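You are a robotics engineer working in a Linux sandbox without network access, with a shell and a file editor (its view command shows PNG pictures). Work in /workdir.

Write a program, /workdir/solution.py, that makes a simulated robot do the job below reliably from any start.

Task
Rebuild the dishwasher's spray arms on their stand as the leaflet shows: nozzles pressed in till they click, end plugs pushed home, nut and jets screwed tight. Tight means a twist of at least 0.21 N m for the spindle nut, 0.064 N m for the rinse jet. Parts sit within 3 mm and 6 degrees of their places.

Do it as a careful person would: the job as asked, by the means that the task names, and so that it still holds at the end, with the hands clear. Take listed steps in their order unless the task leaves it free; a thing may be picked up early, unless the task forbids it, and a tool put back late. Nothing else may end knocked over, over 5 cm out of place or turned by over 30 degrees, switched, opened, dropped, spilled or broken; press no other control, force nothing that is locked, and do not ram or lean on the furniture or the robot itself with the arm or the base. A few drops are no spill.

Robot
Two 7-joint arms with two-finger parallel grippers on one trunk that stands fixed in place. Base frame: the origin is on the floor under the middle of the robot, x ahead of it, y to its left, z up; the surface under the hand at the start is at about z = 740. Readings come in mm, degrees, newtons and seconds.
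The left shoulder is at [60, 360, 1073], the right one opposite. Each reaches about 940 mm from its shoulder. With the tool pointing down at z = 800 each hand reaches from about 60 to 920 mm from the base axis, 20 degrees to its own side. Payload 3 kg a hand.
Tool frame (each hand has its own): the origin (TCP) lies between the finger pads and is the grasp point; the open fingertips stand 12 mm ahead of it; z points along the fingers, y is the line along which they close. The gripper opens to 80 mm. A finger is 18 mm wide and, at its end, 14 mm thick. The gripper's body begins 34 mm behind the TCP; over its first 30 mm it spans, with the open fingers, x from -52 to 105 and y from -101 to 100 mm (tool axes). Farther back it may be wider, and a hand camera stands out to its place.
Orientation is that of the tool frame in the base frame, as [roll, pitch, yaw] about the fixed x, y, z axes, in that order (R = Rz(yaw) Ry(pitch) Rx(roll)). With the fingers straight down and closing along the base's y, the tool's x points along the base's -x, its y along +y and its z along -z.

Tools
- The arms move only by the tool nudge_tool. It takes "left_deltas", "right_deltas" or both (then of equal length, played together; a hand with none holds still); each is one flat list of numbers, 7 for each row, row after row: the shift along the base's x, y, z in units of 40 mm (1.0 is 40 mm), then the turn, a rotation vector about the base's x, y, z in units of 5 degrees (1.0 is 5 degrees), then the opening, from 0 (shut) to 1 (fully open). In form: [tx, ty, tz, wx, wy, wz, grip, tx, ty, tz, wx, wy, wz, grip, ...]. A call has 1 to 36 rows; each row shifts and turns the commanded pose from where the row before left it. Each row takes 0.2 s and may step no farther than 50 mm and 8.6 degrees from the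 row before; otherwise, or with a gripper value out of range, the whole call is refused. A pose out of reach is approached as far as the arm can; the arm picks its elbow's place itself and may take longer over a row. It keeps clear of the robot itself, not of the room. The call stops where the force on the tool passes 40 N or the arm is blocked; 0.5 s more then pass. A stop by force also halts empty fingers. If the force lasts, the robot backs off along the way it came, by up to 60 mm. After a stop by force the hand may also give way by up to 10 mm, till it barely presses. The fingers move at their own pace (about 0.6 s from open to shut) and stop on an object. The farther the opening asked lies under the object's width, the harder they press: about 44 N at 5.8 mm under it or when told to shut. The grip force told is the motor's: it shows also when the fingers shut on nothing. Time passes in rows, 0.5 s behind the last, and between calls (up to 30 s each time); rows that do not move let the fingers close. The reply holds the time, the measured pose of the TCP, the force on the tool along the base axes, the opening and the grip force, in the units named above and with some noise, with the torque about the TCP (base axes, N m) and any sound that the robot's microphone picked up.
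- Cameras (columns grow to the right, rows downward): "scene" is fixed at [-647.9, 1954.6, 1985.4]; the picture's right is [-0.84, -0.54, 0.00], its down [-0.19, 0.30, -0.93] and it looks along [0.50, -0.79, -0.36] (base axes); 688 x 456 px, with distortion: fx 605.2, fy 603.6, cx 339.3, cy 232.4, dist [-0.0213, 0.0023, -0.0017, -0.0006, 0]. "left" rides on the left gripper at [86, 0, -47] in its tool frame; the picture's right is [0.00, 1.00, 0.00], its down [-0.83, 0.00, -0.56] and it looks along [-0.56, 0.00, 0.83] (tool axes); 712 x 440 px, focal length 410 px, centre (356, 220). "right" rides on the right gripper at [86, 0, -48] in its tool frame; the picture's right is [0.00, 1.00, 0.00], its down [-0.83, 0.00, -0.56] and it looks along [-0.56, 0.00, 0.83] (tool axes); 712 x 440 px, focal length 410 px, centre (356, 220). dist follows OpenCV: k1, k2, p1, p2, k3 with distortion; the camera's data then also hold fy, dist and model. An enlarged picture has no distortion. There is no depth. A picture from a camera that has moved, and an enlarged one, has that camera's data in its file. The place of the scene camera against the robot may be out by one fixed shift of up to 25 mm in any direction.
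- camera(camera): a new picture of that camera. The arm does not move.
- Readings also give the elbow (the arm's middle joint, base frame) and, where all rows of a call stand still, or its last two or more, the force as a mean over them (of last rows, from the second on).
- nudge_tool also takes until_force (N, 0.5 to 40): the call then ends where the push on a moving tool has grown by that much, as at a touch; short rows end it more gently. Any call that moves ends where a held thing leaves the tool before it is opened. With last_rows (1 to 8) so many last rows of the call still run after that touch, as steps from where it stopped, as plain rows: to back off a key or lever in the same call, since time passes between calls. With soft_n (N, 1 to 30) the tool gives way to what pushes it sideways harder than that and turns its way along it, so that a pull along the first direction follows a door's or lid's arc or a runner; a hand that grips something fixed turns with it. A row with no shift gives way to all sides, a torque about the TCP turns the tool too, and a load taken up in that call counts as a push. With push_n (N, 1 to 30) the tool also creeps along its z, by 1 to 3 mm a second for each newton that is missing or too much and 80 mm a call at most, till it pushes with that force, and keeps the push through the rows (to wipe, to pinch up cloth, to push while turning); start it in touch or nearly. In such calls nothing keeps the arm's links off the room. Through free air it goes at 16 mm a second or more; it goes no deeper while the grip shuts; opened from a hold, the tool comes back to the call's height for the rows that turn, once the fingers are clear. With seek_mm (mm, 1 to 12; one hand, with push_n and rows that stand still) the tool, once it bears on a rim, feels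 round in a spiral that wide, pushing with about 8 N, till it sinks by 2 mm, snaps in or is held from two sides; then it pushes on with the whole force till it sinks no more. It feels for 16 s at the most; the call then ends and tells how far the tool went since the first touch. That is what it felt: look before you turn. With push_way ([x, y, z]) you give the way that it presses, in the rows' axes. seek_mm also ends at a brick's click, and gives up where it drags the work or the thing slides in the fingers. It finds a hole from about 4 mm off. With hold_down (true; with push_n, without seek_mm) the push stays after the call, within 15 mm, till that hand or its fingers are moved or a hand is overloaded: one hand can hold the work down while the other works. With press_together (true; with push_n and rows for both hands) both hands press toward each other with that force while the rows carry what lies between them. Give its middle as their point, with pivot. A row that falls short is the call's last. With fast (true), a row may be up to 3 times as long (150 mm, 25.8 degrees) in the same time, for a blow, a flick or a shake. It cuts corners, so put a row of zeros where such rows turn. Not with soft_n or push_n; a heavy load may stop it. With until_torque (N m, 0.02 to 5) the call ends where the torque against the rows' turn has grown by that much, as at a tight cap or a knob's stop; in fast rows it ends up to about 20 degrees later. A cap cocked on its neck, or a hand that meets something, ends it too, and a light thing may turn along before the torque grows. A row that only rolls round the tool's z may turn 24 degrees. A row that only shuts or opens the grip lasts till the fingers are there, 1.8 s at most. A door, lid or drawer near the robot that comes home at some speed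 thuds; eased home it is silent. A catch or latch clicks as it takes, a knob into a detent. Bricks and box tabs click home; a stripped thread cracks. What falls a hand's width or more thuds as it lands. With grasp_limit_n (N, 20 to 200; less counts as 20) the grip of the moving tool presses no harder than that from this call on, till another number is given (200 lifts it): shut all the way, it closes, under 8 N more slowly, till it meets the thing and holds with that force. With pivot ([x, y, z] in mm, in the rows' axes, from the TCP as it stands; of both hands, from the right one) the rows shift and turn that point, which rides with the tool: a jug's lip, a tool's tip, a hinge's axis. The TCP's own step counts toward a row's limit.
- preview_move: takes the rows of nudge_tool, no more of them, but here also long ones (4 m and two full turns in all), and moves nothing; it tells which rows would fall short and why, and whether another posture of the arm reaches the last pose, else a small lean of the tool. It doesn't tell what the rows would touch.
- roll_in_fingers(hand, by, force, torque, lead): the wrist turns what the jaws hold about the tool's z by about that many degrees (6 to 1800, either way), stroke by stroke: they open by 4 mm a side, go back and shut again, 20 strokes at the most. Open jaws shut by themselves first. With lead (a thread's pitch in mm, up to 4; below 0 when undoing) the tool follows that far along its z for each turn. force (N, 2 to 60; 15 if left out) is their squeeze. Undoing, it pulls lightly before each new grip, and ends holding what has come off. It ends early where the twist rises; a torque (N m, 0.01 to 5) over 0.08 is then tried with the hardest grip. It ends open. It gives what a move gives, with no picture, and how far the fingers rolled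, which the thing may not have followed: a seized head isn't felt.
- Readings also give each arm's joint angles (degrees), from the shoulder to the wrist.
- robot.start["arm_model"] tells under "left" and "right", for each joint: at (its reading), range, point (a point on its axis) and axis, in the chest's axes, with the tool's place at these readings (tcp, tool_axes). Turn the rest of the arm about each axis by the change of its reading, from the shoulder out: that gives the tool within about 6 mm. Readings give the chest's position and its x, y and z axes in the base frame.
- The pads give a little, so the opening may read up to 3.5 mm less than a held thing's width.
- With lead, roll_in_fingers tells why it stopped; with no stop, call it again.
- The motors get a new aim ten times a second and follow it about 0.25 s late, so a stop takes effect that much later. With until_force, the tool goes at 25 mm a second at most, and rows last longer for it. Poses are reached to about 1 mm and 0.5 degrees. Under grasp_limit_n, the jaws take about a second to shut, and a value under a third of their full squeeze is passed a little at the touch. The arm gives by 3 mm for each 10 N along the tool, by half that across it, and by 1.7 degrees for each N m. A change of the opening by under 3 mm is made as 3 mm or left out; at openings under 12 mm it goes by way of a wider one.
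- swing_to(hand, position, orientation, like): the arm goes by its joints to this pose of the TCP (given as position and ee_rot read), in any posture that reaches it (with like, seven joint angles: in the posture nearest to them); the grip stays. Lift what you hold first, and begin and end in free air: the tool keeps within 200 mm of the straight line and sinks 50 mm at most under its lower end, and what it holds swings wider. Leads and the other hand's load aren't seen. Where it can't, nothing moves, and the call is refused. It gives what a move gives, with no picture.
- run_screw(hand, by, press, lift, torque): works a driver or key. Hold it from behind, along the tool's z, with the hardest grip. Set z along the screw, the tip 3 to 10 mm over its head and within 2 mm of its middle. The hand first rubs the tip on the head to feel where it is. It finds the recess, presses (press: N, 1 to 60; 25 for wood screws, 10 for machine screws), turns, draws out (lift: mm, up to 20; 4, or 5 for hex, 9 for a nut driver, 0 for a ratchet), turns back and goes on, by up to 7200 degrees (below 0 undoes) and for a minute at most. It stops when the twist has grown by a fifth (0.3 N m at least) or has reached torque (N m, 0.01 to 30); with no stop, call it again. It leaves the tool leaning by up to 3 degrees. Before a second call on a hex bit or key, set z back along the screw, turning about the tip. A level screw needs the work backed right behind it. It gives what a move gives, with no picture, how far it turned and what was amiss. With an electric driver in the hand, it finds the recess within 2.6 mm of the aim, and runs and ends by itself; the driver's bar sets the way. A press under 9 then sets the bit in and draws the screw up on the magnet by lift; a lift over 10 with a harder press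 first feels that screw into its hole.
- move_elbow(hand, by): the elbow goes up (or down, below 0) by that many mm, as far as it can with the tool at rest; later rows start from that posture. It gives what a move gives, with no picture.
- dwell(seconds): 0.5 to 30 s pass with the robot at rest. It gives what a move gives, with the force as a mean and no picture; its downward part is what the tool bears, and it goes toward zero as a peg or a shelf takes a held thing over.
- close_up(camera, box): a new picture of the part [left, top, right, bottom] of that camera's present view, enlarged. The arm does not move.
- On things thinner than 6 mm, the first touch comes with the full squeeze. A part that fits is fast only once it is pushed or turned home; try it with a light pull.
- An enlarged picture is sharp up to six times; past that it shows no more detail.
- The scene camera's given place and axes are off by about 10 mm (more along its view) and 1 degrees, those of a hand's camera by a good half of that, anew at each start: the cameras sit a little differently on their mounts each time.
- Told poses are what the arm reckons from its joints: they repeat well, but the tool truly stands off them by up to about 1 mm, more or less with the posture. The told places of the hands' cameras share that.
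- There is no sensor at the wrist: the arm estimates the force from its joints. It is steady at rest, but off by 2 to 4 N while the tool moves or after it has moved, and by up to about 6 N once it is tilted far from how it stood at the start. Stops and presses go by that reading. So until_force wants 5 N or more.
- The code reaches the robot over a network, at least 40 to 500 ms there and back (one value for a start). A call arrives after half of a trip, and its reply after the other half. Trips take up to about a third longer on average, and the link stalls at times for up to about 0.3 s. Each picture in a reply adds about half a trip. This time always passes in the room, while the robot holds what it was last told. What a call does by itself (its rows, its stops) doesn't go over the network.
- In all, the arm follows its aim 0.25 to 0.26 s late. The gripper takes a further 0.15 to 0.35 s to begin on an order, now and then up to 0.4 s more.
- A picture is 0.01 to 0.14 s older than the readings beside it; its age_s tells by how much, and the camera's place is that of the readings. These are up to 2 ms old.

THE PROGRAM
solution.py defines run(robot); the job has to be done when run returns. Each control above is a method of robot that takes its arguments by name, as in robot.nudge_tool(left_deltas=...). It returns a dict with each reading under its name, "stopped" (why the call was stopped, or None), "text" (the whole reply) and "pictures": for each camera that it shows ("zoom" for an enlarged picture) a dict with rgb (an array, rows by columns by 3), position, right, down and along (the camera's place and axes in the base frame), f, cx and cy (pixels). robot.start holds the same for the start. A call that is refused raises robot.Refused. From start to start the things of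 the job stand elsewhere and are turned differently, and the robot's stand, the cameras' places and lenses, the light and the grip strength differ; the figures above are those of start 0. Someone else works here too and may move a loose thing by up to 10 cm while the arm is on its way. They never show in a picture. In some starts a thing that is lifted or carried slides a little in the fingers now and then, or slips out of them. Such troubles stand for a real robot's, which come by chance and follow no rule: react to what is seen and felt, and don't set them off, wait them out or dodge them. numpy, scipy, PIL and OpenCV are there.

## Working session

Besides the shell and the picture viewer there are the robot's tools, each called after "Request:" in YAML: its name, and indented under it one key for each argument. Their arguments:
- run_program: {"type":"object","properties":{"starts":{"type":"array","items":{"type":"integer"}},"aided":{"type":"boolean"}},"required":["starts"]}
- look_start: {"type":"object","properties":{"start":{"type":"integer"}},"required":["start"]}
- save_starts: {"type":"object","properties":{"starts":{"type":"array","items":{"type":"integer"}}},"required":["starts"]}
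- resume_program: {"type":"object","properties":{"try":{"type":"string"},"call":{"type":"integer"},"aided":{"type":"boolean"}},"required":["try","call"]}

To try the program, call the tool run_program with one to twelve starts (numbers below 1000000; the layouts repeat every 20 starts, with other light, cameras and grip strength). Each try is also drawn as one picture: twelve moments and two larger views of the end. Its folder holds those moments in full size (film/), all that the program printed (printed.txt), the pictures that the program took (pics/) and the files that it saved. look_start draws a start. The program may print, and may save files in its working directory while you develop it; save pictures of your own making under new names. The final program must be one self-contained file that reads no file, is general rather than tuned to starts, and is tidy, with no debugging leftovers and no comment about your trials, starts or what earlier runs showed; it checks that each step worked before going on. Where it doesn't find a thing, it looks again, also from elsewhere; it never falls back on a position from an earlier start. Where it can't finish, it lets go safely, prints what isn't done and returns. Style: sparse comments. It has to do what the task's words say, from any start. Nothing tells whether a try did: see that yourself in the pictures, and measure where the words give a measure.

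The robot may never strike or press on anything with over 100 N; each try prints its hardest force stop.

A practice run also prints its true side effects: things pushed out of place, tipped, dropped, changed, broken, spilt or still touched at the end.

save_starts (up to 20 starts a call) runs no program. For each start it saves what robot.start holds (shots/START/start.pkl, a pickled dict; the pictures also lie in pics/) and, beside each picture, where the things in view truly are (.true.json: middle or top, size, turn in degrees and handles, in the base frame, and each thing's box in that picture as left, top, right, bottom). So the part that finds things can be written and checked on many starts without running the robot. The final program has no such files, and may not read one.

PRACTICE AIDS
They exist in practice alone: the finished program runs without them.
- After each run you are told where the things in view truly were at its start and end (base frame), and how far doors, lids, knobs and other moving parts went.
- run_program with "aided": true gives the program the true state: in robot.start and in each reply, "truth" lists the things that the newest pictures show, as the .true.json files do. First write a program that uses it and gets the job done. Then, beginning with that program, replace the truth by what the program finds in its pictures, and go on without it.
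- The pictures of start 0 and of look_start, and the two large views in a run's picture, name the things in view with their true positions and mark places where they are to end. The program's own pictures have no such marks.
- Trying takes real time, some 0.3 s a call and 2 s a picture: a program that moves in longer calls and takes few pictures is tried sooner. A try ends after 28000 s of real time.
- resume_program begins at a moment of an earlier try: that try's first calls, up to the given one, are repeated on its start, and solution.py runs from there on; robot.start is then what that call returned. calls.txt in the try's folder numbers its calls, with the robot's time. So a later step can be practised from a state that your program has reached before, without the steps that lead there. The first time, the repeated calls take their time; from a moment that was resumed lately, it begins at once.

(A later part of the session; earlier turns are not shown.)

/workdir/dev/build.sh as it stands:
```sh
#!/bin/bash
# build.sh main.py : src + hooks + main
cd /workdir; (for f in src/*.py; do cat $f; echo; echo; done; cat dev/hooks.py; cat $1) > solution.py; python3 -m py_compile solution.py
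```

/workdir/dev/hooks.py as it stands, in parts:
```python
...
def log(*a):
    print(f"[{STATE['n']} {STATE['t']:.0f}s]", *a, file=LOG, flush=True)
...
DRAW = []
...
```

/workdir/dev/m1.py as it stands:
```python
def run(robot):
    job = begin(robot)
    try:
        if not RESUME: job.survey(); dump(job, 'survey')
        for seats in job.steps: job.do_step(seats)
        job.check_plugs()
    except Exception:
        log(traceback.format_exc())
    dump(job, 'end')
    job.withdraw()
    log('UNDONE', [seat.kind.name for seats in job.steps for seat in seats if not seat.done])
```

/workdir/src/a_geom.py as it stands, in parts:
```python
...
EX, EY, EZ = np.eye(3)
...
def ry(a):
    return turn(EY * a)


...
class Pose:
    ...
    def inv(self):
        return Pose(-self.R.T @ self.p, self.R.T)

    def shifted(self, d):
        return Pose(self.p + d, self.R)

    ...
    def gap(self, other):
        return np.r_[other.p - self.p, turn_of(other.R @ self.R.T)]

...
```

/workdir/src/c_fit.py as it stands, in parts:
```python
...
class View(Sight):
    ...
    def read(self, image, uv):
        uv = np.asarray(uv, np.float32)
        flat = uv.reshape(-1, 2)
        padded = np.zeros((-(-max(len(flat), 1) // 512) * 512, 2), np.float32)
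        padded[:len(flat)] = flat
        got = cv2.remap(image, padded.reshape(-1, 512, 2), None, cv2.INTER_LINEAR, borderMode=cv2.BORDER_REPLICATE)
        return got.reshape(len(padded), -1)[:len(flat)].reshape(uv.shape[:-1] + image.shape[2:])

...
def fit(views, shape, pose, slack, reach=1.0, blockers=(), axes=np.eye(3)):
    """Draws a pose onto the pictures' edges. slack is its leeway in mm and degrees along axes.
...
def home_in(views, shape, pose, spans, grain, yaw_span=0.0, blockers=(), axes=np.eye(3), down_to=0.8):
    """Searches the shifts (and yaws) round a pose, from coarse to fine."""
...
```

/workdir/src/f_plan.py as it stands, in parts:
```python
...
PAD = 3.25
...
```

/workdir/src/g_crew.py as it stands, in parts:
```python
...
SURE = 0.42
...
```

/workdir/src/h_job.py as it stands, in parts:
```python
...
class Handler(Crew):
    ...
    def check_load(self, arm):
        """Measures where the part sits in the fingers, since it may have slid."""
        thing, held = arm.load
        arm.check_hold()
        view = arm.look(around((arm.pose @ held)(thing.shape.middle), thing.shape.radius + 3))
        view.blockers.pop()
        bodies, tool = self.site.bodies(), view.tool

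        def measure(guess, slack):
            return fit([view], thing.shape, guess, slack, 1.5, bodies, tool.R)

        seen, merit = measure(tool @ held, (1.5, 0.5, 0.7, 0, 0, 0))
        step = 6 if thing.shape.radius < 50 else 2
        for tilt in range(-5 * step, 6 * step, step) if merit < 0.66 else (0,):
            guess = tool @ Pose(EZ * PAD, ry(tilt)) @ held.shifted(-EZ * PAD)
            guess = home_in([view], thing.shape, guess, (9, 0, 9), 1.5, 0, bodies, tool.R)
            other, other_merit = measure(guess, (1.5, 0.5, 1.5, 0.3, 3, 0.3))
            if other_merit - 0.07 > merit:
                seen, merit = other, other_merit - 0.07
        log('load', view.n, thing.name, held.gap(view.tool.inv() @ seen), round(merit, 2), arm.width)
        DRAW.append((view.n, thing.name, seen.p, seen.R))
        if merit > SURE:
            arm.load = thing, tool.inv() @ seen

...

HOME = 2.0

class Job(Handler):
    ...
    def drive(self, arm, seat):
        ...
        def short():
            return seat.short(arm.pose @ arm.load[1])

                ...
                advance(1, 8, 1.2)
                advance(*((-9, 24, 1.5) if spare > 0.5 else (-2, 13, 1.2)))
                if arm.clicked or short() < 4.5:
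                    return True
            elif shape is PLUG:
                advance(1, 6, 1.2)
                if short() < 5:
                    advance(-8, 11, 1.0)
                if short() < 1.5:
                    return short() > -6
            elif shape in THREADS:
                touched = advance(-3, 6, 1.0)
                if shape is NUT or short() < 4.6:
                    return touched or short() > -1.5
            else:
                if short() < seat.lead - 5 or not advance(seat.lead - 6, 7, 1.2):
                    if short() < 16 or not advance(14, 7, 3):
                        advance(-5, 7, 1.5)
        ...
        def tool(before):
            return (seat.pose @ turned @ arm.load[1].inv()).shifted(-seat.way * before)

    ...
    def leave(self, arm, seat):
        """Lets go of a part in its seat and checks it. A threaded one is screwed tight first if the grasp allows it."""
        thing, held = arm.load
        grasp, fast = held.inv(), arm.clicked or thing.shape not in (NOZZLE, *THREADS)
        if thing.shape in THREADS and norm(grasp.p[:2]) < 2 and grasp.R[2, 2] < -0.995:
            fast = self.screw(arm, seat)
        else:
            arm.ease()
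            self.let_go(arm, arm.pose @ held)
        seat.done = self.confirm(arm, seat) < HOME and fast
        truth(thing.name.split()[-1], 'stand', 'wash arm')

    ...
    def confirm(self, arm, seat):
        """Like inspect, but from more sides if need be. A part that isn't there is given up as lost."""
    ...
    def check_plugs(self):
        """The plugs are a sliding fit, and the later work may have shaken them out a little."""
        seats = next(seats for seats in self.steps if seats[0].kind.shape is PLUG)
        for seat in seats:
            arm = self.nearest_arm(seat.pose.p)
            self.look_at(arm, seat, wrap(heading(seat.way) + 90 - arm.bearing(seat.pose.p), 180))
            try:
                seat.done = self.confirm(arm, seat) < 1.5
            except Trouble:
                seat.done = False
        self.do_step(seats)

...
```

View /tmp/m.png

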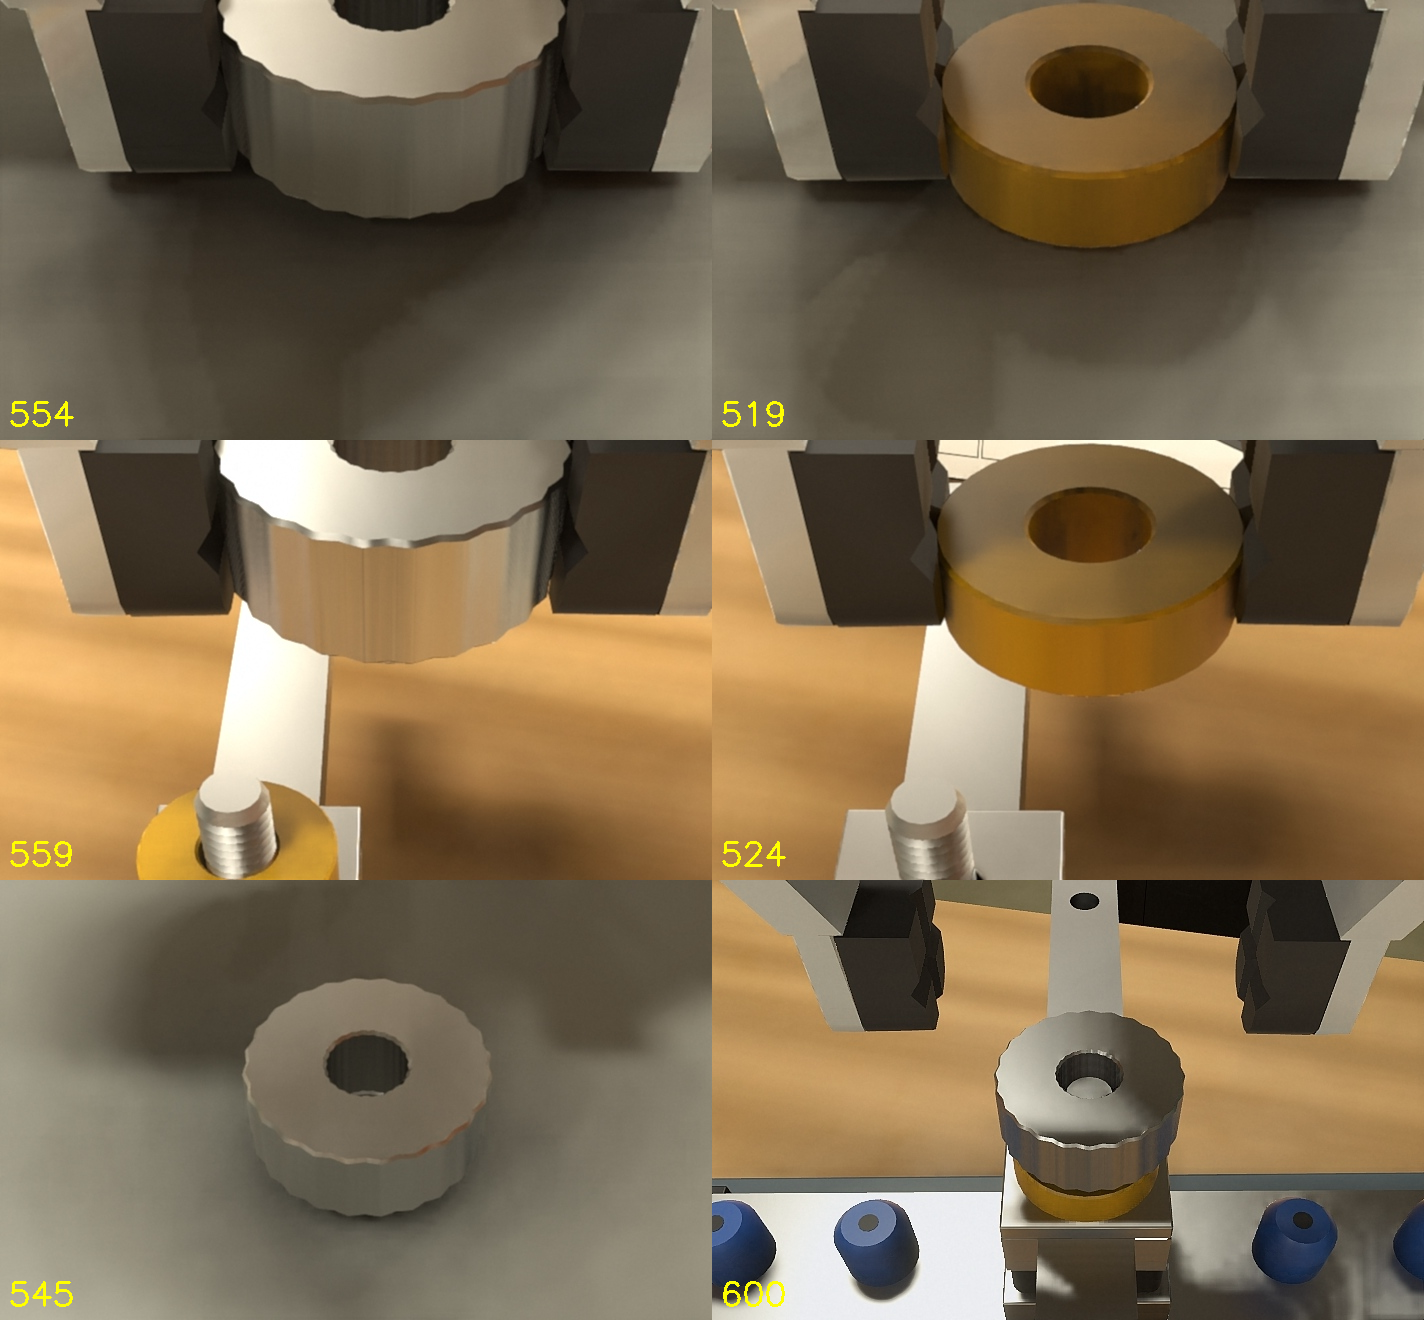

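```bash
cd /workdir; python3 - <<'E'
def sub(f,a,b,cnt=1):
    s=open(f).read(); assert s.count(a)>=1,(f,a); open(f,'w').write(s.replace(a,b,cnt))
s=open('src/h_job.py').read()
a=s.index('        def measure(guess, slack):'); b=s.index("        DRAW.append((view.n, thing.name, seen.p")
s=s[:a]+'''        def measure(guess, slack, doubt):
            pose, merit = fit([view], thing.shape, guess, slack, 1.5, bodies, tool.R)
            log('   hyp', held.gap(tool.inv() @ pose), round(merit, 2))
            return merit - doubt, pose

        def slid(tilt):
            guess = tool @ Pose(EZ * PAD, ry(tilt)) @ held.shifted(-EZ * PAD)
            return home_in([view], thing.shape, guess, (9, 0, 9), 1.5, 0, bodies, tool.R)

        # Depth and tilt are hard to see from the hand, so a change in them needs a clearly better match.
        found = [measure(tool @ held, (0.15, 0.4, 0.3, 0, 0, 0), 0), measure(slid(0), (1, 0.5, 1, 0, 0, 0), 0.1)]
        step = 6 if thing.shape.radius < 50 else 2
        for tilt in range(-5 * step, 6 * step, step) if found[0][0] < 0.55 else (0,):
            found.append(measure(slid(tilt), (1.5, 0.5, 1.5, 0.3, 3, 0.3), 0.16))
        merit, seen = max(found, key=lambda f: f[0])
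        log('load', view.n, thing.name, held.gap(view.tool.inv() @ seen), round(merit, 2), arm.width)
'''+s[b:]
s=s.replace('''        if merit > SURE:
            arm.load = thing, tool.inv() @ seen''','''        if merit > SURE - 0.1:
            arm.load = thing, tool.inv() @ seen''')
s=s.replace('''                if short() < 1.5:
                    return short() > -6''','''                if short() < 2.5:
                    return short() > -6''')
s=s.replace("seat.done = self.confirm(arm, seat) < 1.5","seat.done = self.confirm(arm, seat) < HOME")
s=s.replace("HOME = 2.0","HOME = 2.2")
open('src/h_job.py','w').write(s)
E
dev/build.sh dev/m1.py
```

```text
(no output)
```

Request:
run_program:
  starts: [0,1,2,3,4,5,6,7,8,10]
  aided: true

```text
start 0: the program ran to its end; ended at 234 s after 108 calls; force stops 0; side effects: none; picture: runs/025_start0/film.png
truly, at the start (base frame, mm): spray arm stand middle [547.0, -85.0, 793.0], turned -95.0 degrees; bearing bush middle [470.0, -304.0, 769.0], turned -97.0 degrees; steel wash arm middle [595.0, 325.0, 774.0], turned 0.0 degrees; steel rinse arm middle [569.0, -449.0, 768.0], turned -97.0 degrees; thrust ring middle [534.0, -312.0, 764.0], turned -97.0 degrees; arm end plug middle [655.0, 211.0, 775.0], turned -94.0 degrees; arm end plug middle [723.0, 211.0, 775.0], turned -94.0 degrees; spindle nut middle [617.0, -381.0, 768.0], turned -97.0 degrees; blue wash nozzle middle [426.0, 216.0, 748.0], turned 171.0 degrees; blue wash nozzle middle [595.0, 195.0, 763.0], turned -90.0 degrees; red wash nozzle middle [661.0, 383.0, 748.0], turned 127.0 degrees; rinse jet middle [703.0, -331.0, 765.0], turned -97.0 degrees; rinse jet middle [696.0, -391.0, 765.0], turned -97.0 degrees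; grey nozzle board middle [595.0, 250.0, 750.0], turned -90.0 degrees; grey draining board middle [577.0, -372.0, 750.0], turned -97.0 degrees; spray arm leaflet middle [874.0, -144.0, 873.0], turned -89.0 degrees
truly, at the end (base frame, mm): spray arm stand middle [547.0, -85.0, 793.0], turned -95.0 degrees; bearing bush middle [547.0, -85.0, 779.0], turned -90.0 degrees; steel wash arm middle [453.0, -85.0, 758.0], turned -90.0 degrees; square coupling middle [467.0, -371.0, 775.0], turned -97.0 degrees; steel rinse arm middle [569.0, -449.0, 768.0], turned -97.0 degrees; thrust ring middle [534.0, -312.0, 764.0], turned -97.0 degrees; arm end plug middle [655.0, 211.0, 775.0], turned 140.0 degrees; arm end plug middle [723.0, 211.0, 775.0], turned 140.0 degrees; spindle nut middle [617.0, -381.0, 768.0], turned -97.0 degrees; blue wash nozzle middle [426.0, 216.0, 748.0], turned 171.0 degrees; blue wash nozzle middle [540.0, 195.0, 763.0], turned -90.0 degrees; blue wash nozzle middle [595.0, 195.0, 763.0], turned -90.0 degrees; red wash nozzle middle [661.0, 383.0, 748.0], turned 127.0 degrees; rinse jet middle [703.0, -331.0, 765.0], turned -97.0 degrees; rinse jet middle [696.0, -391.0, 765.0], turned -97.0 degrees; grey draining board middle [577.0, -372.0, 750.0], turned -97.0 degrees

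start 1: the program ran to its end; ended at 682 s after 265 calls; force stops 0; side effects: arm nozzle3 on the floor; picture: runs/025_start1/film.png
truly, at the start (base frame, mm): spray arm stand middle [583.0, -46.0, 793.0], turned -38.0 degrees; bearing bush middle [472.0, -246.0, 769.0], turned -99.0 degrees; steel wash arm middle [564.0, 352.0, 774.0], turned 17.0 degrees; square coupling middle [467.0, -313.0, 775.0], turned -99.0 degrees; steel rinse arm middle [566.0, -395.0, 768.0], turned -99.0 degrees; thrust ring middle [536.0, -256.0, 764.0], turned -99.0 degrees; arm end plug middle [655.0, 260.0, 775.0], turned -76.0 degrees; arm end plug middle [720.0, 281.0, 775.0], turned -76.0 degrees; spindle nut middle [616.0, -329.0, 768.0], turned -99.0 degrees; blue wash nozzle middle [456.0, 144.0, 748.0], turned -80.0 degrees; blue wash nozzle middle [533.0, 268.0, 763.0], turned -73.0 degrees; blue wash nozzle middle [550.0, 211.0, 763.0], turned -73.0 degrees; blue wash nozzle middle [423.0, 237.0, 748.0], turned -11.0 degrees; red wash nozzle middle [498.0, 195.0, 763.0], turned -73.0 degrees; red wash nozzle middle [585.0, 285.0, 763.0], turned -73.0 degrees; rinse jet middle [704.0, -282.0, 765.0], turned -99.0 degrees
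truly, at the end (base frame, mm): spray arm stand middle [583.0, -46.0, 793.0], turned -38.0 degrees; steel wash arm middle [583.0, -46.0, 788.0], turned -39.0 degrees; square coupling middle [467.0, -313.0, 775.0], turned -99.0 degrees; steel rinse arm middle [566.0, -395.0, 768.0], turned -99.0 degrees; thrust ring middle [536.0, -256.0, 764.0], turned -99.0 degrees; arm end plug middle [655.0, 260.0, 775.0], turned -108.0 degrees; arm end plug middle [720.0, 281.0, 775.0], turned -108.0 degrees; spindle nut middle [616.0, -329.0, 768.0], turned -99.0 degrees; blue wash nozzle middle [456.0, 144.0, 748.0], turned -80.0 degrees; blue wash nozzle middle [533.0, 268.0, 763.0], turned -73.0 degrees; blue wash nozzle middle [550.0, 211.0, 763.0], turned -73.0 degrees; red wash nozzle middle [498.0, 195.0, 763.0], turned -73.0 degrees; red wash nozzle middle [585.0, 285.0, 763.0], turned -73.0 degrees; rinse jet middle [704.0, -282.0, 765.0], turned -99.0 degrees; rinse jet middle [695.0, -341.0, 765.0], turned -99.0 degrees; grey draining board middle [577.0, -318.0, 750.0], turned -99.0 degrees

start 2: the program ran to its end; ended at 560 s after 333 calls; force stops 0; side effects: none; picture: runs/025_start2/film.png
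truly, at the start (base frame, mm): spray arm stand middle [674.0, -88.0, 793.0], turned 174.0 degrees; bearing bush middle [506.0, -348.0, 769.0], turned -73.0 degrees; steel wash arm middle [682.0, 374.0, 774.0], turned -5.0 degrees; square coupling middle [530.0, -411.0, 775.0], turned -73.0 degrees; steel rinse arm middle [655.0, -442.0, 768.0], turned -73.0 degrees; thrust ring middle [568.0, -329.0, 764.0], turned -73.0 degrees; arm end plug middle [731.0, 255.0, 775.0], turned -99.0 degrees; arm end plug middle [799.0, 249.0, 775.0], turned -99.0 degrees; spindle nut middle [671.0, -360.0, 768.0], turned -73.0 degrees; blue wash nozzle middle [473.0, 195.0, 748.0], turned -34.0 degrees; blue wash nozzle middle [500.0, 165.0, 748.0], turned 176.0 degrees; blue wash nozzle middle [561.0, 255.0, 763.0], turned 164.0 degrees; blue wash nozzle middle [670.0, 245.0, 763.0], turned -95.0 degrees; red wash nozzle middle [547.0, 122.0, 748.0], turned -167.0 degrees; red wash nozzle middle [676.0, 304.0, 763.0], turned -95.0 degrees; rinse jet middle [730.0, -279.0, 765.0], turned -73.0 degrees
truly, at the end (base frame, mm): spray arm stand middle [674.0, -88.0, 793.0], turned 174.0 degrees; steel wash arm middle [673.0, -88.0, 788.0], turned -6.0 degrees; square coupling middle [530.0, -411.0, 775.0], turned -73.0 degrees; steel rinse arm middle [655.0, -442.0, 768.0], turned -73.0 degrees; thrust ring middle [568.0, -329.0, 764.0], turned -73.0 degrees; arm end plug middle [731.0, 255.0, 775.0], turned -138.0 degrees; arm end plug middle [799.0, 249.0, 775.0], turned -138.0 degrees; spindle nut middle [671.0, -360.0, 768.0], turned -73.0 degrees; blue wash nozzle middle [473.0, 195.0, 748.0], turned -34.0 degrees; blue wash nozzle middle [657.0, 84.0, 748.0], turned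 149.0 degrees; blue wash nozzle middle [561.0, 255.0, 763.0], turned 164.0 degrees; red wash nozzle middle [547.0, 122.0, 748.0], turned -167.0 degrees; red wash nozzle middle [676.0, 304.0, 763.0], turned -95.0 degrees; rinse jet middle [730.0, -279.0, 765.0], turned -73.0 degrees; rinse jet middle [748.0, -337.0, 765.0], turned -73.0 degrees; grey draining board middle [632.0, -367.0, 750.0], turned -73.0 degrees

start 3: the program ran to its end; ended at 936 s after 553 calls; force stops 1, the hardest at 40 N; side effects: none; picture: runs/025_start3/film.png
truly, at the start (base frame, mm): spray arm stand middle [484.0, 77.0, 793.0], turned 81.0 degrees; bearing bush middle [418.0, -165.0, 769.0], turned -99.0 degrees; steel wash arm middle [530.0, 418.0, 774.0], turned 1.0 degrees; square coupling middle [412.0, -232.0, 775.0], turned -99.0 degrees; steel rinse arm middle [510.0, -315.0, 768.0], turned -99.0 degrees; thrust ring middle [482.0, -176.0, 764.0], turned -99.0 degrees; arm end plug middle [591.0, 305.0, 775.0], turned -93.0 degrees; arm end plug middle [659.0, 306.0, 775.0], turned -93.0 degrees; spindle nut middle [562.0, -250.0, 768.0], turned -99.0 degrees; blue wash nozzle middle [421.0, 347.0, 763.0], turned -89.0 degrees; blue wash nozzle middle [518.0, 477.0, 748.0], turned -22.0 degrees; blue wash nozzle middle [476.0, 288.0, 763.0], turned -89.0 degrees; blue wash nozzle middle [531.0, 288.0, 763.0], turned -89.0 degrees; red wash nozzle middle [421.0, 287.0, 763.0], turned -89.0 degrees; red wash nozzle middle [362.0, 345.0, 748.0], turned -132.0 degrees; rinse jet middle [650.0, -204.0, 765.0], turned -99.0 degrees
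truly, at the end (base frame, mm): spray arm stand middle [484.0, 77.0, 793.0], turned 81.0 degrees; steel wash arm middle [485.0, 78.0, 788.0], turned -98.0 degrees; square coupling middle [412.0, -232.0, 775.0], turned -99.0 degrees; steel rinse arm middle [510.0, -315.0, 768.0], turned -99.0 degrees; thrust ring middle [482.0, -176.0, 764.0], turned -99.0 degrees; arm end plug middle [591.0, 305.0, 775.0], turned 149.0 degrees; arm end plug middle [659.0, 306.0, 775.0], turned 149.0 degrees; spindle nut middle [562.0, -250.0, 768.0], turned -99.0 degrees; blue wash nozzle middle [478.0, 31.0, 795.0], turned -98.0 degrees; blue wash nozzle middle [473.0, -3.0, 795.0], turned -53.0 degrees; red wash nozzle middle [468.0, -36.0, 795.0], turned -53.0 degrees; red wash nozzle middle [499.0, 194.0, 800.0], turned 158.0 degrees; rinse jet middle [650.0, -204.0, 765.0], turned -99.0 degrees; rinse jet middle [640.0, -263.0, 765.0], turned -99.0 degrees; grey nozzle board middle [531.0, 343.0, 750.0], turned -89.0 degrees; grey draining board middle [523.0, -238.0, 750.0], turned -99.0 degrees

start 4: the program ran to its end; ended at 531 s after 275 calls; force stops 0; side effects: none; picture: runs/025_start4/film.png
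truly, at the start (base frame, mm): spray arm stand middle [635.0, 44.0, 793.0], turned 10.0 degrees; bearing bush middle [487.0, -214.0, 769.0], turned -99.0 degrees; steel wash arm middle [583.0, 375.0, 774.0], turned 0.0 degrees; square coupling middle [482.0, -281.0, 775.0], turned -99.0 degrees; steel rinse arm middle [581.0, -363.0, 768.0], turned -99.0 degrees; thrust ring middle [552.0, -224.0, 764.0], turned -99.0 degrees; arm end plug middle [643.0, 261.0, 775.0], turned -93.0 degrees; arm end plug middle [711.0, 262.0, 775.0], turned -93.0 degrees; spindle nut middle [631.0, -297.0, 768.0], turned -99.0 degrees; blue wash nozzle middle [473.0, 305.0, 763.0], turned -90.0 degrees; blue wash nozzle middle [499.0, 168.0, 748.0], turned -43.0 degrees; blue wash nozzle middle [528.0, 245.0, 763.0], turned -90.0 degrees; blue wash nozzle middle [543.0, 424.0, 748.0], turned 59.0 degrees; red wash nozzle middle [414.0, 234.0, 748.0], turned -142.0 degrees; red wash nozzle middle [583.0, 305.0, 763.0], turned -90.0 degrees; rinse jet middle [720.0, -250.0, 765.0], turned -99.0 degrees
truly, at the end (base frame, mm): spray arm stand middle [635.0, 44.0, 793.0], turned 10.0 degrees; bearing bush middle [635.0, 44.0, 779.0], turned -95.0 degrees; steel wash arm middle [635.0, 44.0, 788.0], turned 11.0 degrees; square coupling middle [482.0, -281.0, 775.0], turned -99.0 degrees; steel rinse arm middle [581.0, -363.0, 768.0], turned -99.0 degrees; thrust ring middle [552.0, -224.0, 764.0], turned -99.0 degrees; arm end plug middle [643.0, 261.0, 775.0], turned 143.0 degrees; arm end plug middle [711.0, 262.0, 775.0], turned 143.0 degrees; spindle nut middle [631.0, -297.0, 768.0], turned -99.0 degrees; blue wash nozzle middle [473.0, 305.0, 763.0], turned -90.0 degrees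; blue wash nozzle middle [499.0, 170.0, 749.0], turned -43.0 degrees; blue wash nozzle middle [528.0, 245.0, 763.0], turned -90.0 degrees; blue wash nozzle middle [693.0, 42.0, 800.0], turned 48.0 degrees; red wash nozzle middle [414.0, 234.0, 748.0], turned -142.0 degrees; red wash nozzle middle [583.0, 305.0, 763.0], turned -90.0 degrees; rinse jet middle [720.0, -250.0, 765.0], turned -99.0 degrees

start 5: the program ran to its end; ended at 443 s after 218 calls; force stops 0; side effects: none; picture: runs/025_start5/film.png
truly, at the start (base frame, mm): spray arm stand middle [685.0, -92.0, 793.0], turned -111.0 degrees; bearing bush middle [541.0, -321.0, 769.0], turned -99.0 degrees; steel wash arm middle [656.0, 302.0, 774.0], turned -3.0 degrees; square coupling middle [535.0, -388.0, 775.0], turned -99.0 degrees; steel rinse arm middle [634.0, -470.0, 768.0], turned -99.0 degrees; thrust ring middle [605.0, -331.0, 764.0], turned -99.0 degrees; arm end plug middle [711.0, 186.0, 775.0], turned -96.0 degrees; arm end plug middle [779.0, 183.0, 775.0], turned -96.0 degrees; spindle nut middle [685.0, -404.0, 768.0], turned -99.0 degrees; blue wash nozzle middle [543.0, 238.0, 763.0], turned -93.0 degrees; blue wash nozzle middle [598.0, 235.0, 763.0], turned -93.0 degrees; blue wash nozzle middle [505.0, 110.0, 748.0], turned 146.0 degrees; blue wash nozzle middle [650.0, 173.0, 763.0], turned -93.0 degrees; red wash nozzle middle [475.0, 227.0, 748.0], turned 75.0 degrees; red wash nozzle middle [620.0, 376.0, 748.0], turned 27.0 degrees; rinse jet middle [773.0, -358.0, 765.0], turned -99.0 degrees
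truly, at the end (base frame, mm): spray arm stand middle [685.0, -92.0, 793.0], turned -111.0 degrees; bearing bush middle [685.0, -93.0, 779.0], turned -136.0 degrees; steel wash arm middle [685.0, -92.0, 788.0], turned -111.0 degrees; square coupling middle [535.0, -388.0, 775.0], turned -99.0 degrees; steel rinse arm middle [634.0, -470.0, 768.0], turned -99.0 degrees; thrust ring middle [605.0, -331.0, 764.0], turned -99.0 degrees; arm end plug middle [711.0, 186.0, 775.0], turned 137.0 degrees; arm end plug middle [779.0, 183.0, 775.0], turned 137.0 degrees; spindle nut middle [685.0, -404.0, 768.0], turned -99.0 degrees; blue wash nozzle middle [543.0, 238.0, 763.0], turned -97.0 degrees; blue wash nozzle middle [598.0, 235.0, 763.0], turned -93.0 degrees; blue wash nozzle middle [713.0, -13.0, 799.0], turned 66.0 degrees; blue wash nozzle middle [650.0, 173.0, 763.0], turned -93.0 degrees; red wash nozzle middle [475.0, 227.0, 748.0], turned 75.0 degrees; red wash nozzle middle [620.0, 376.0, 748.0], turned 27.0 degrees; rinse jet middle [773.0, -358.0, 765.0], turned -99.0 degrees

start 6: the program ran to its end; ended at 1223 s after 710 calls; force stops 1, the hardest at 40 N; side effects: none; picture: runs/025_start6/film.png
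truly, at the start (base frame, mm): spray arm stand middle [595.0, -25.0, 793.0], turned 9.0 degrees; bearing bush middle [460.0, -265.0, 769.0], turned -84.0 degrees; steel wash arm middle [577.0, 450.0, 774.0], turned -3.0 degrees; square coupling middle [472.0, -331.0, 775.0], turned -84.0 degrees; steel rinse arm middle [588.0, -386.0, 768.0], turned -84.0 degrees; thrust ring middle [525.0, -259.0, 764.0], turned -84.0 degrees; arm end plug middle [631.0, 333.0, 775.0], turned -96.0 degrees; arm end plug middle [699.0, 330.0, 775.0], turned -96.0 degrees; spindle nut middle [621.0, -309.0, 768.0], turned -84.0 degrees; blue wash nozzle middle [464.0, 386.0, 763.0], turned -93.0 degrees; blue wash nozzle middle [519.0, 383.0, 763.0], turned -93.0 degrees; blue wash nozzle middle [516.0, 323.0, 763.0], turned -93.0 degrees; blue wash nozzle middle [571.0, 320.0, 763.0], turned -93.0 degrees; red wash nozzle middle [461.0, 326.0, 763.0], turned -93.0 degrees; red wash nozzle middle [402.0, 362.0, 748.0], turned 37.0 degrees; rinse jet middle [694.0, -241.0, 765.0], turned -84.0 degrees
truly, at the end (base frame, mm): spray arm stand middle [595.0, -25.0, 793.0], turned 9.0 degrees; steel wash arm middle [597.0, -25.0, 788.0], turned 8.0 degrees; square coupling middle [472.0, -331.0, 775.0], turned -84.0 degrees; steel rinse arm middle [588.0, -386.0, 768.0], turned -84.0 degrees; thrust ring middle [525.0, -259.0, 764.0], turned -84.0 degrees; arm end plug middle [631.0, 333.0, 775.0], turned 149.0 degrees; arm end plug middle [666.0, 151.0, 755.0], turned -161.0 degrees; spindle nut middle [621.0, -309.0, 768.0], turned -84.0 degrees; blue wash nozzle middle [645.0, -18.0, 795.0], turned -86.0 degrees; blue wash nozzle middle [679.0, -13.0, 796.0], turned -99.0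 degrees; blue wash nozzle middle [516.0, -37.0, 796.0], turned -99.0 degrees; blue wash nozzle middle [550.0, -32.0, 795.0], turned 126.0 degrees; red wash nozzle middle [712.0, -8.0, 796.0], turned -86.0 degrees; red wash nozzle middle [483.0, -42.0, 795.0], turned 25.0 degrees; rinse jet middle [694.0, -241.0, 765.0], turned -84.0 degrees; rinse jet middle [700.0, -301.0, 765.0], turned -84.0 degrees

start 7: the program ran to its end; ended at 1391 s after 846 calls; force stops 0; side effects: none; picture: runs/025_start7/film.png
truly, at the start (base frame, mm): spray arm stand middle [582.0, -94.0, 793.0], turned -13.0 degrees; bearing bush middle [498.0, -260.0, 769.0], turned -88.0 degrees; steel wash arm middle [595.0, 375.0, 774.0], turned 0.0 degrees; square coupling middle [506.0, -327.0, 775.0], turned -88.0 degrees; steel rinse arm middle [618.0, -389.0, 768.0], turned -88.0 degrees; thrust ring middle [563.0, -258.0, 764.0], turned -88.0 degrees; arm end plug middle [655.0, 261.0, 775.0], turned -94.0 degrees; arm end plug middle [723.0, 261.0, 775.0], turned -94.0 degrees; spindle nut middle [655.0, -315.0, 768.0], turned -88.0 degrees; blue wash nozzle middle [425.0, 312.0, 748.0], turned -60.0 degrees; blue wash nozzle middle [600.0, 172.0, 748.0], turned 50.0 degrees; blue wash nozzle middle [540.0, 245.0, 763.0], turned -90.0 degrees; blue wash nozzle middle [595.0, 245.0, 763.0], turned -90.0 degrees; red wash nozzle middle [500.0, 176.0, 748.0], turned -70.0 degrees; red wash nozzle middle [595.0, 305.0, 763.0], turned -90.0 degrees; rinse jet middle [733.0, -252.0, 765.0], turned -88.0 degrees
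truly, at the end (base frame, mm): spray arm stand middle [582.0, -94.0, 793.0], turned -13.0 degrees; steel wash arm middle [583.0, -95.0, 788.0], turned -13.0 degrees; square coupling middle [506.0, -327.0, 775.0], turned -88.0 degrees; steel rinse arm middle [618.0, -389.0, 768.0], turned -88.0 degrees; thrust ring middle [563.0, -258.0, 764.0], turned -88.0 degrees; arm end plug middle [655.0, 65.0, 755.0], turned 174.0 degrees; arm end plug middle [443.0, -62.0, 782.0], turned 167.0 degrees; spindle nut middle [655.0, -315.0, 768.0], turned -88.0 degrees; blue wash nozzle middle [536.0, -84.0, 795.0], turned 43.0 degrees; blue wash nozzle middle [503.0, -76.0, 795.0], turned 93.0 degrees; blue wash nozzle middle [663.0, -114.0, 796.0], turned -89.0 degrees; red wash nozzle middle [470.0, -68.0, 795.0], turned 17.0 degrees; red wash nozzle middle [696.0, -122.0, 795.0], turned 17.0 degrees; rinse jet middle [733.0, -252.0, 765.0], turned -88.0 degrees; rinse jet middle [735.0, -312.0, 765.0], turned -88.0 degrees; grey nozzle board middle [595.0, 300.0, 750.0], turned -90.0 degrees

start 8: the program ran to its end; ended at 765 s after 319 calls; force stops 4, the hardest at 43 N; side effects: none; picture: runs/025_start8/film.png
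truly, at the start (base frame, mm): spray arm stand middle [626.0, 66.0, 793.0], turned -165.0 degrees; bearing bush middle [504.0, -250.0, 769.0], turned -73.0 degrees; steel wash arm middle [645.0, 475.0, 774.0], turned 0.0 degrees; square coupling middle [529.0, -313.0, 775.0], turned -73.0 degrees; steel rinse arm middle [653.0, -343.0, 768.0], turned -73.0 degrees; thrust ring middle [566.0, -231.0, 764.0], turned -73.0 degrees; arm end plug middle [705.0, 361.0, 775.0], turned -94.0 degrees; arm end plug middle [773.0, 361.0, 775.0], turned -94.0 degrees; spindle nut middle [670.0, -261.0, 768.0], turned -73.0 degrees; blue wash nozzle middle [472.0, 344.0, 748.0], turned -80.0 degrees; blue wash nozzle middle [467.0, 369.0, 748.0], turned 151.0 degrees; blue wash nozzle middle [561.0, 527.0, 748.0], turned -84.0 degrees; blue wash nozzle middle [683.0, 280.0, 748.0], turned -14.0 degrees; red wash nozzle middle [514.0, 279.0, 748.0], turned -89.0 degrees; red wash nozzle middle [645.0, 405.0, 763.0], turned -90.0 degrees; rinse jet middle [728.0, -180.0, 765.0], turned -73.0 degrees
truly, at the end (base frame, mm): spray arm stand middle [626.0, 66.0, 793.0], turned -165.0 degrees; bearing bush middle [626.0, 66.0, 779.0], turned 50.0 degrees; steel wash arm middle [626.0, 67.0, 788.0], turned 15.0 degrees; square coupling middle [529.0, -313.0, 775.0], turned -73.0 degrees; steel rinse arm middle [653.0, -343.0, 768.0], turned -73.0 degrees; thrust ring middle [566.0, -231.0, 764.0], turned -73.0 degrees; arm end plug middle [705.0, 361.0, 775.0], turned -69.0 degrees; arm end plug middle [773.0, 361.0, 775.0], turned -69.0 degrees; spindle nut middle [670.0, -261.0, 768.0], turned -73.0 degrees; blue wash nozzle middle [472.0, 344.0, 748.0], turned -80.0 degrees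; blue wash nozzle middle [673.0, 77.0, 800.0], turned -62.0 degrees; blue wash nozzle middle [561.0, 527.0, 748.0], turned -84.0 degrees; blue wash nozzle middle [683.0, 280.0, 748.0], turned -14.0 degrees; red wash nozzle middle [514.0, 279.0, 748.0], turned -89.0 degrees; red wash nozzle middle [645.0, 405.0, 763.0], turned -90.0 degrees; rinse jet middle [728.0, -180.0, 765.0], turned -73.0 degrees

start 10: the program ran to its end; ended at 684 s after 300 calls; force stops 0; side effects: arm nozzle0 is still touched; picture: runs/025_start10/film.png
truly, at the start (base frame, mm): spray arm stand middle [550.0, 97.0, 793.0], turned 52.0 degrees; bearing bush middle [469.0, -130.0, 769.0], turned -100.0 degrees; steel wash arm middle [592.0, 518.0, 774.0], turned -6.0 degrees; square coupling middle [462.0, -197.0, 775.0], turned -100.0 degrees; steel rinse arm middle [560.0, -280.0, 768.0], turned -100.0 degrees; thrust ring middle [533.0, -141.0, 764.0], turned -100.0 degrees; arm end plug middle [641.0, 398.0, 775.0], turned -100.0 degrees; arm end plug middle [708.0, 392.0, 775.0], turned -100.0 degrees; spindle nut middle [611.0, -215.0, 768.0], turned -100.0 degrees; blue wash nozzle middle [459.0, 317.0, 748.0], turned 128.0 degrees; blue wash nozzle middle [442.0, 273.0, 748.0], turned -167.0 degrees; blue wash nozzle middle [525.0, 394.0, 763.0], turned -96.0 degrees; blue wash nozzle middle [600.0, 319.0, 750.0], turned -177.0 degrees; red wash nozzle middle [499.0, 578.0, 748.0], turned 30.0 degrees; red wash nozzle middle [585.0, 448.0, 763.0], turned -96.0 degrees; rinse jet middle [700.0, -169.0, 765.0], turned -100.0 degrees
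truly, at the end (base frame, mm): spray arm stand middle [550.0, 97.0, 793.0], turned 52.0 degrees; steel wash arm middle [551.0, 97.0, 788.0], turned 52.0 degrees; square coupling middle [462.0, -197.0, 775.0], turned -100.0 degrees; steel rinse arm middle [560.0, -280.0, 768.0], turned -100.0 degrees; thrust ring middle [533.0, -141.0, 764.0], turned -100.0 degrees; arm end plug middle [641.0, 398.0, 775.0], turned 168.0 degrees; spindle nut middle [611.0, -215.0, 768.0], turned -100.0 degrees; blue wash nozzle middle [509.0, 256.0, 789.0], turned 72.0 degrees; blue wash nozzle middle [601.0, 162.0, 795.0], turned 57.0 degrees; blue wash nozzle middle [525.0, 394.0, 763.0], turned -96.0 degrees; blue wash nozzle middle [600.0, 319.0, 750.0], turned -177.0 degrees; red wash nozzle middle [499.0, 578.0, 748.0], turned 30.0 degrees; red wash nozzle middle [585.0, 448.0, 763.0], turned -96.0 degrees; rinse jet middle [700.0, -169.0, 765.0], turned -100.0 degrees; rinse jet middle [690.0, -228.0, 765.0], turned -100.0 degrees; grey nozzle board middle [585.0, 443.0, 750.0], turned -96.0 degrees
The left hand could not be cleared: the left arm did not get through (out of reach)
```

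```bash
cd /workdir; for s in 0 1 2 3 4 5 6 7 8 10; do echo "== $s"; grep -a "TROUBLE\|UNDONE\|Error\|^Trouble\|solution.Trouble" runs/025_start$s/log.txt | cut -c1-200; done
```

```text
== 0
[90 188s] TROUBLE the left arm did not get through (stopped in row 20 (left hand): the held thing left the tool; the commanded pose is now the measured one)
[97 202s] TROUBLE found no way to take the wash arm
[100 222s] TROUBLE found no way to take the wash arm
[102 225s] TROUBLE found no way to take the wash arm
[104 228s] TROUBLE found no way to take the wash arm
[108 234s] UNDONE ['wash arm', 'blue nozzle', 'blue nozzle', 'blue nozzle', 'blue nozzle', 'red nozzle', 'red nozzle', 'end plug', 'end plug', 'square coupling', 'rinse arm', 'thrust ring', 'spindle n
== 1
[186 421s] TROUBLE could not find the blue nozzle
[226 574s] TROUBLE found no free grasp on the blue nozzle
[250 642s] TROUBLE found no way to take the blue nozzle
[253 652s] TROUBLE found no way to take the blue nozzle
[255 656s] TROUBLE found no way to take the blue nozzle
[257 661s] TROUBLE found no way to take the blue nozzle
[259 665s] TROUBLE found no way to take the blue nozzle
[261 670s] TROUBLE found no way to take the blue nozzle
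[265 682s] UNDONE ['blue nozzle', 'blue nozzle', 'blue nozzle', 'blue nozzle', 'red nozzle', 'red nozzle', 'end plug', 'end plug', 'square coupling', 'rinse arm', 'thrust ring', 'spindle nut', 'rinse 
== 2
[143 251s] TROUBLE the blue nozzle is out of reach
[170 294s] TROUBLE the blue nozzle is out of reach
[197 334s] TROUBLE the blue nozzle is out of reach
[224 372s] TROUBLE the blue nozzle is out of reach
[251 408s] TROUBLE the blue nozzle is out of reach
[277 445s] TROUBLE the blue nozzle is out of reach
[303 483s] TROUBLE the blue nozzle is out of reach
[329 520s] TROUBLE the blue nozzle is out of reach
[333 560s] UNDONE ['blue nozzle', 'blue nozzle', 'blue nozzle', 'blue nozzle', 'red nozzle', 'red nozzle', 'end plug', 'end plug', 'square coupling', 'rinse arm', 'thrust ring', 'spindle nut', 'rinse 
== 3
[294 485s] TROUBLE found no free grasp on the red nozzle
[328 545s] TROUBLE found no free grasp on the red nozzle
[366 616s] TROUBLE found no free grasp on the red nozzle
[455 767s] TROUBLE the red nozzle is not in its place
[463 783s] TROUBLE the right arm did not get through (stopped in row 22 (right hand): the force on the tool passed its limit at 40 N (the readings are from after the stop); the commanded pose is now t
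[549 921s] TROUBLE could not find the red nozzle
[553 936s] UNDONE ['red nozzle', 'end plug', 'end plug', 'square coupling', 'rinse arm', 'thrust ring', 'spindle nut', 'rinse jet', 'rinse jet']
== 4
[135 267s] TROUBLE found no free grasp on the blue nozzle
[199 373s] TROUBLE the blue nozzle did not click
[227 409s] TROUBLE the blue nozzle is not in its place
[256 479s] TROUBLE the blue nozzle did not go on
[265 504s] TROUBLE found no way to take the blue nozzle
[267 511s] TROUBLE found no way to take the blue nozzle
[269 515s] TROUBLE found no way to take the blue nozzle
[271 520s] TROUBLE found no way to take the blue nozzle
[275 531s] UNDONE ['blue nozzle', 'blue nozzle', 'blue nozzle', 'blue nozzle', 'red nozzle', 'red nozzle', 'end plug', 'end plug', 'square coupling', 'rinse arm', 'thrust ring', 'spindle nut', 'rinse 
== 5
[178 364s] TROUBLE the blue nozzle is not in its place
[206 414s] TROUBLE the right arm did not get through (out of reach)
[218 443s] UNDONE ['blue nozzle', 'blue nozzle', 'blue nozzle', 'blue nozzle', 'red nozzle', 'red nozzle', 'end plug', 'end plug', 'square coupling', 'rinse arm', 'thrust ring', 'spindle nut', 'rinse 
== 6
[297 567s] TROUBLE the right arm did not get through (stopped in row 23 (right hand): the force on the tool passed its limit at 40 N (the readings are from after the stop); the commanded pose is now t
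[710 1222s] UNDONE ['end plug', 'end plug', 'square coupling', 'rinse arm', 'thrust ring', 'spindle nut', 'rinse jet', 'rinse jet']
== 7
[148 312s] TROUBLE the left arm did not get through (out of reach)
[846 1390s] UNDONE ['end plug', 'square coupling', 'rinse arm', 'thrust ring', 'spindle nut', 'rinse jet', 'rinse jet']
== 8
[139 339s] TROUBLE found no free grasp on the blue nozzle
[174 445s] TROUBLE found no free grasp on the blue nozzle
[206 529s] TROUBLE found no free grasp on the blue nozzle
[278 676s] TROUBLE the blue nozzle is not in its place
[287 700s] TROUBLE the right arm did not get through (stopped in row 34 (right hand): the force on the tool passed its limit at 40 N (the readings are from after the stop) (hand on the other arm); the
[292 706s] TROUBLE the right arm did not get through (stopped in row 3 (right hand): the force on the tool passed its limit at 40 N (the readings are from after the stop); the commanded pose is now th
[297 712s] TROUBLE the right arm did not get through (stopped in row 3 (right hand): the force on the tool passed its limit at 40 N (the readings are from after the stop); the commanded pose is now th
[315 753s] TROUBLE the right arm did not get through (stopped in row 34 (left hand): the force on the tool passed its limit at 43 N (the readings are from after the stop) (hand on the other arm); the 
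[319 765s] UNDONE ['blue nozzle', 'blue nozzle', 'blue nozzle', 'blue nozzle', 'red nozzle', 'red nozzle', 'end plug', 'end plug', 'square coupling', 'rinse arm', 'thrust ring', 'spindle nut', 'rinse 
== 10
[164 388s] TROUBLE found no free grasp on the blue nozzle
[294 672s] TROUBLE the left arm did not get through (out of reach)
[300 684s] UNDONE ['blue nozzle', 'blue nozzle', 'blue nozzle', 'red nozzle', 'red nozzle', 'end plug', 'end plug', 'square coupling', 'rinse arm', 'thrust ring', 'spindle nut', 'rinse jet', 'rinse je
```

```bash
cd /workdir; W=330 dev/lg 025_start0 72 | grep -v "preview\|hyp" | cut -c1-300 | head -40; grep -a "^\[8[4-9]\|^\[9[0-3]" runs/025_start0/log.txt | grep nudge | cut -c1-260
```

```text
[77 157s] sight 77 board [-1.33 -0.16 -0.    0.    0.   -0.04] 0.94
[77 157s] sight 77 wash arm [-1.18  8.74 -0.01  0.    0.    1.84] 0.12
[79 159s] sight 79 board [0.97 0.1  0.03 0.   0.   0.01] 0.87
[79 159s] sight 79 blue nozzle [-0.42 -0.16  0.    0.    0.    0.  ] 0.7
[79 159s] sight 79 blue nozzle [-0.41 -0.04  0.    0.    0.    0.  ] 0.71
[79 159s] sight 79 blue nozzle [-0.56  0.95  0.    0.   -0.   -9.5 ] 0.48
[79 159s] sight 79 red nozzle [-0.32 -0.04 -0.    0.    0.    0.  ] 0.72
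[79 159s] sight 77 red nozzle [ 0.13 -0.03 -0.01 -0.    0.   -0.93] 0.77
[79 159s] sight 79 end plug [-0.27 -0.38 -0.    0.    0.   -0.99] 0.75
[79 159s] sight 77 end plug [-0.63  0.34 -0.03  0.    0.   -1.07] 0.66
[79 159s] found wash arm [583.4 246.7 760.1] z[0. 0. 1.] yaw 177.7 0.82
[79 159s] plan wash arm left 1.1 final [583.39 246.71 760.07] [-2.  7.] [546.76 -84.37 773.7 ] [-95.   8.] [33.76  0.   14.8 ] 36 7.0
[83 175s] sight 83 blue nozzle [ 0.24 -0.22  0.    0.    0.    0.  ] 0.63
[83 175s] sight 83 blue nozzle [ 0.26 -0.41 -0.02  0.    0.    0.  ] 0.63
[83 175s] sight 83 end plug [ 0.67 -0.87 -0.    0.    0.   -0.14] 0.71
[83 175s] sight 83 wash arm [ 0.02 -0.3  -0.02  0.    0.    0.08] 0.79
[85 179s]   . nudge_tool {'left_deltas': 6, 'until_force': 9} [617.2, 245.3, 774.6] [-179.9, -7.7, 177.8] F[0.3, 2.4, 1.4] T[-0.29, 0.07, 0.02] w49.9 g0.1 q[14, 35, -3, 116, 5, 37, 5]
[87 182s] grip wash arm 35.8 36 [ 0.15  0.2  -0.25 -0.1   0.    0.03]
[88 182s] load 88 wash arm [-0.11 -0.19  0.26  0.   -0.   -0.  ] 0.74 35.8
[90 188s]   . nudge_tool {'left_deltas': 20} [483.8, -115.7, 889.5] [179.8, -7.4, 84.4] F[0.6, 1.5, 0.0] T[-0.22, 0.15, 0.13] w25.6 g0.0 q[34, 32, 17, 102, -18, 54, -35] heard: thud stopped in row 20 (left hand): the held thing left the tool; the commanded pose is now the measured one
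[90 188s] TROUBLE the left arm did not get through (stopped in row 20 (left hand): the held thing left the tool; the commanded pose is now the measured one)
[97 202s] sight 97 stand [ 0.04 -0.32 -0.02 -0.   -0.    0.05] 0.73
[97 202s] sight 97 blue nozzle [ 0.41 -0.77 -0.   -0.    0.    6.13] 0.63
[97 202s] sight 97 red nozzle [ 0.18 -1.41 -0.    0.    0.    0.  ] 0.42
[97 202s] sight 97 thrust ring [-0.36 -0.39 -0.    0.    0.    0.  ] 0.67
[97 202s] sight 97 rinse jet [-0.91 -0.04  0.    0.    0.    3.17] 0.42
[97 202s] sight 97 square coupling [-0.52 -0.02 -0.    0.    0.    0.51] 0.65
[97 202s] found wash arm [449.3 -84.9 758. ] z[ 1.   -0.01  0.  ] yaw 89.5 0.63
[97 202s] TROUBLE found no way to take the wash arm
[100 222s] TROUBLE found no way to take the wash arm
[102 225s] TROUBLE found no way to take the wash arm
[104 228s] TROUBLE found no way to take the wash arm
[106 230s] Traceback (most recent call last):
  File "solution.py", line 1972, in run
    for seats in job.steps: job.do_step(seats)
  File "solution.py", line 1860, in do_step
    self.fit_one([seat for seat in seats if not seat.part])
  File "solution.py", line 1842, in fit_one
    plan = self.approach(thing, seats)
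  File "solution.py", line 1478, in approach
[84 177s]   . nudge_tool {'left_deltas': 3} [617.1, 245.2, 798.8] [-179.9, -7.7, 177.8] F[-0.6, 1.8, 0.2] T[-0.25, -0.12, 0.06] w49.9 g0.1 q[15, 32, -3, 116, 5, 40, 6]
[85 179s]   . nudge_tool {'left_deltas': 6, 'until_force': 9} [617.2, 245.3, 774.6] [-179.9, -7.7, 177.8] F[0.3, 2.4, 1.4] T[-0.29, 0.07, 0.02] w49.9 g0.1 q[14, 35, -3, 116, 5, 37, 5]
[86 180s]   . nudge_tool {'left_deltas': 3} [617.2, 245.2, 774.6] [-179.9, -7.7, 177.8] F[0.4, 2.5, 1.3] T[-0.3, 0.07, 0.01] w49.9 g0.0 q[14, 35, -3, 116, 5, 37, 5]
[87 182s]   . nudge_tool {'left_deltas': 2} [617.3, 245.3, 774.6] [-179.9, -7.5, 177.8] F[-0.4, 2.0, 4.2] T[-0.15, 0.24, 0.06] w35.8 g44.5 q[14, 35, -3, 116, 5, 37, 6]
[89 184s]   . nudge_tool {'left_deltas': 3} [616.6, 245.7, 786.6] [-179.9, -7.4, 177.8] F[1.0, 1.4, -3.5] T[-0.16, 0.08, 0.06] w35.8 g43.6 q[15, 33, -3, 116, 5, 38, 6]
[90 188s]   . nudge_tool {'left_deltas': 20} [483.8, -115.7, 889.5] [179.8, -7.4, 84.4] F[0.6, 1.5, 0.0] T[-0.22, 0.15, 0.13] w25.6 g0.0 q[34, 32, 17, 102, -18, 54, -35] heard: thud stopped in row 20 (left hand): the held thing left the tool; the commanded pos
[91 190s]   . nudge_tool {'right_deltas': 2} [400.9, -479.9, 1050.3] [-179.9, -0.2, -180.0] F[0.6, -0.4, -1.0] T[-0.02, 0.01, 0.08] w25.0 g0.1 q[-8, -33, -11, 153, -7, 60, -13]
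[92 191s]   . nudge_tool {'left_deltas': 2} [483.8, -115.7, 889.6] [179.8, -7.3, 84.5] F[-0.8, 1.8, 0.5] T[-0.16, -0.05, 0.06] w0.0 g34.1 q[34, 32, 17, 102, -18, 54, -35]
[93 193s]   . nudge_tool {'left_deltas': 7} [483.5, -115.5, 939.4] [179.8, -7.3, 84.5] F[0.5, 1.6, -1.8] T[-0.08, -0.08, 0.08] w0.0 g34.1 q[33, 27, 18, 101, -16, 59, -36]
```

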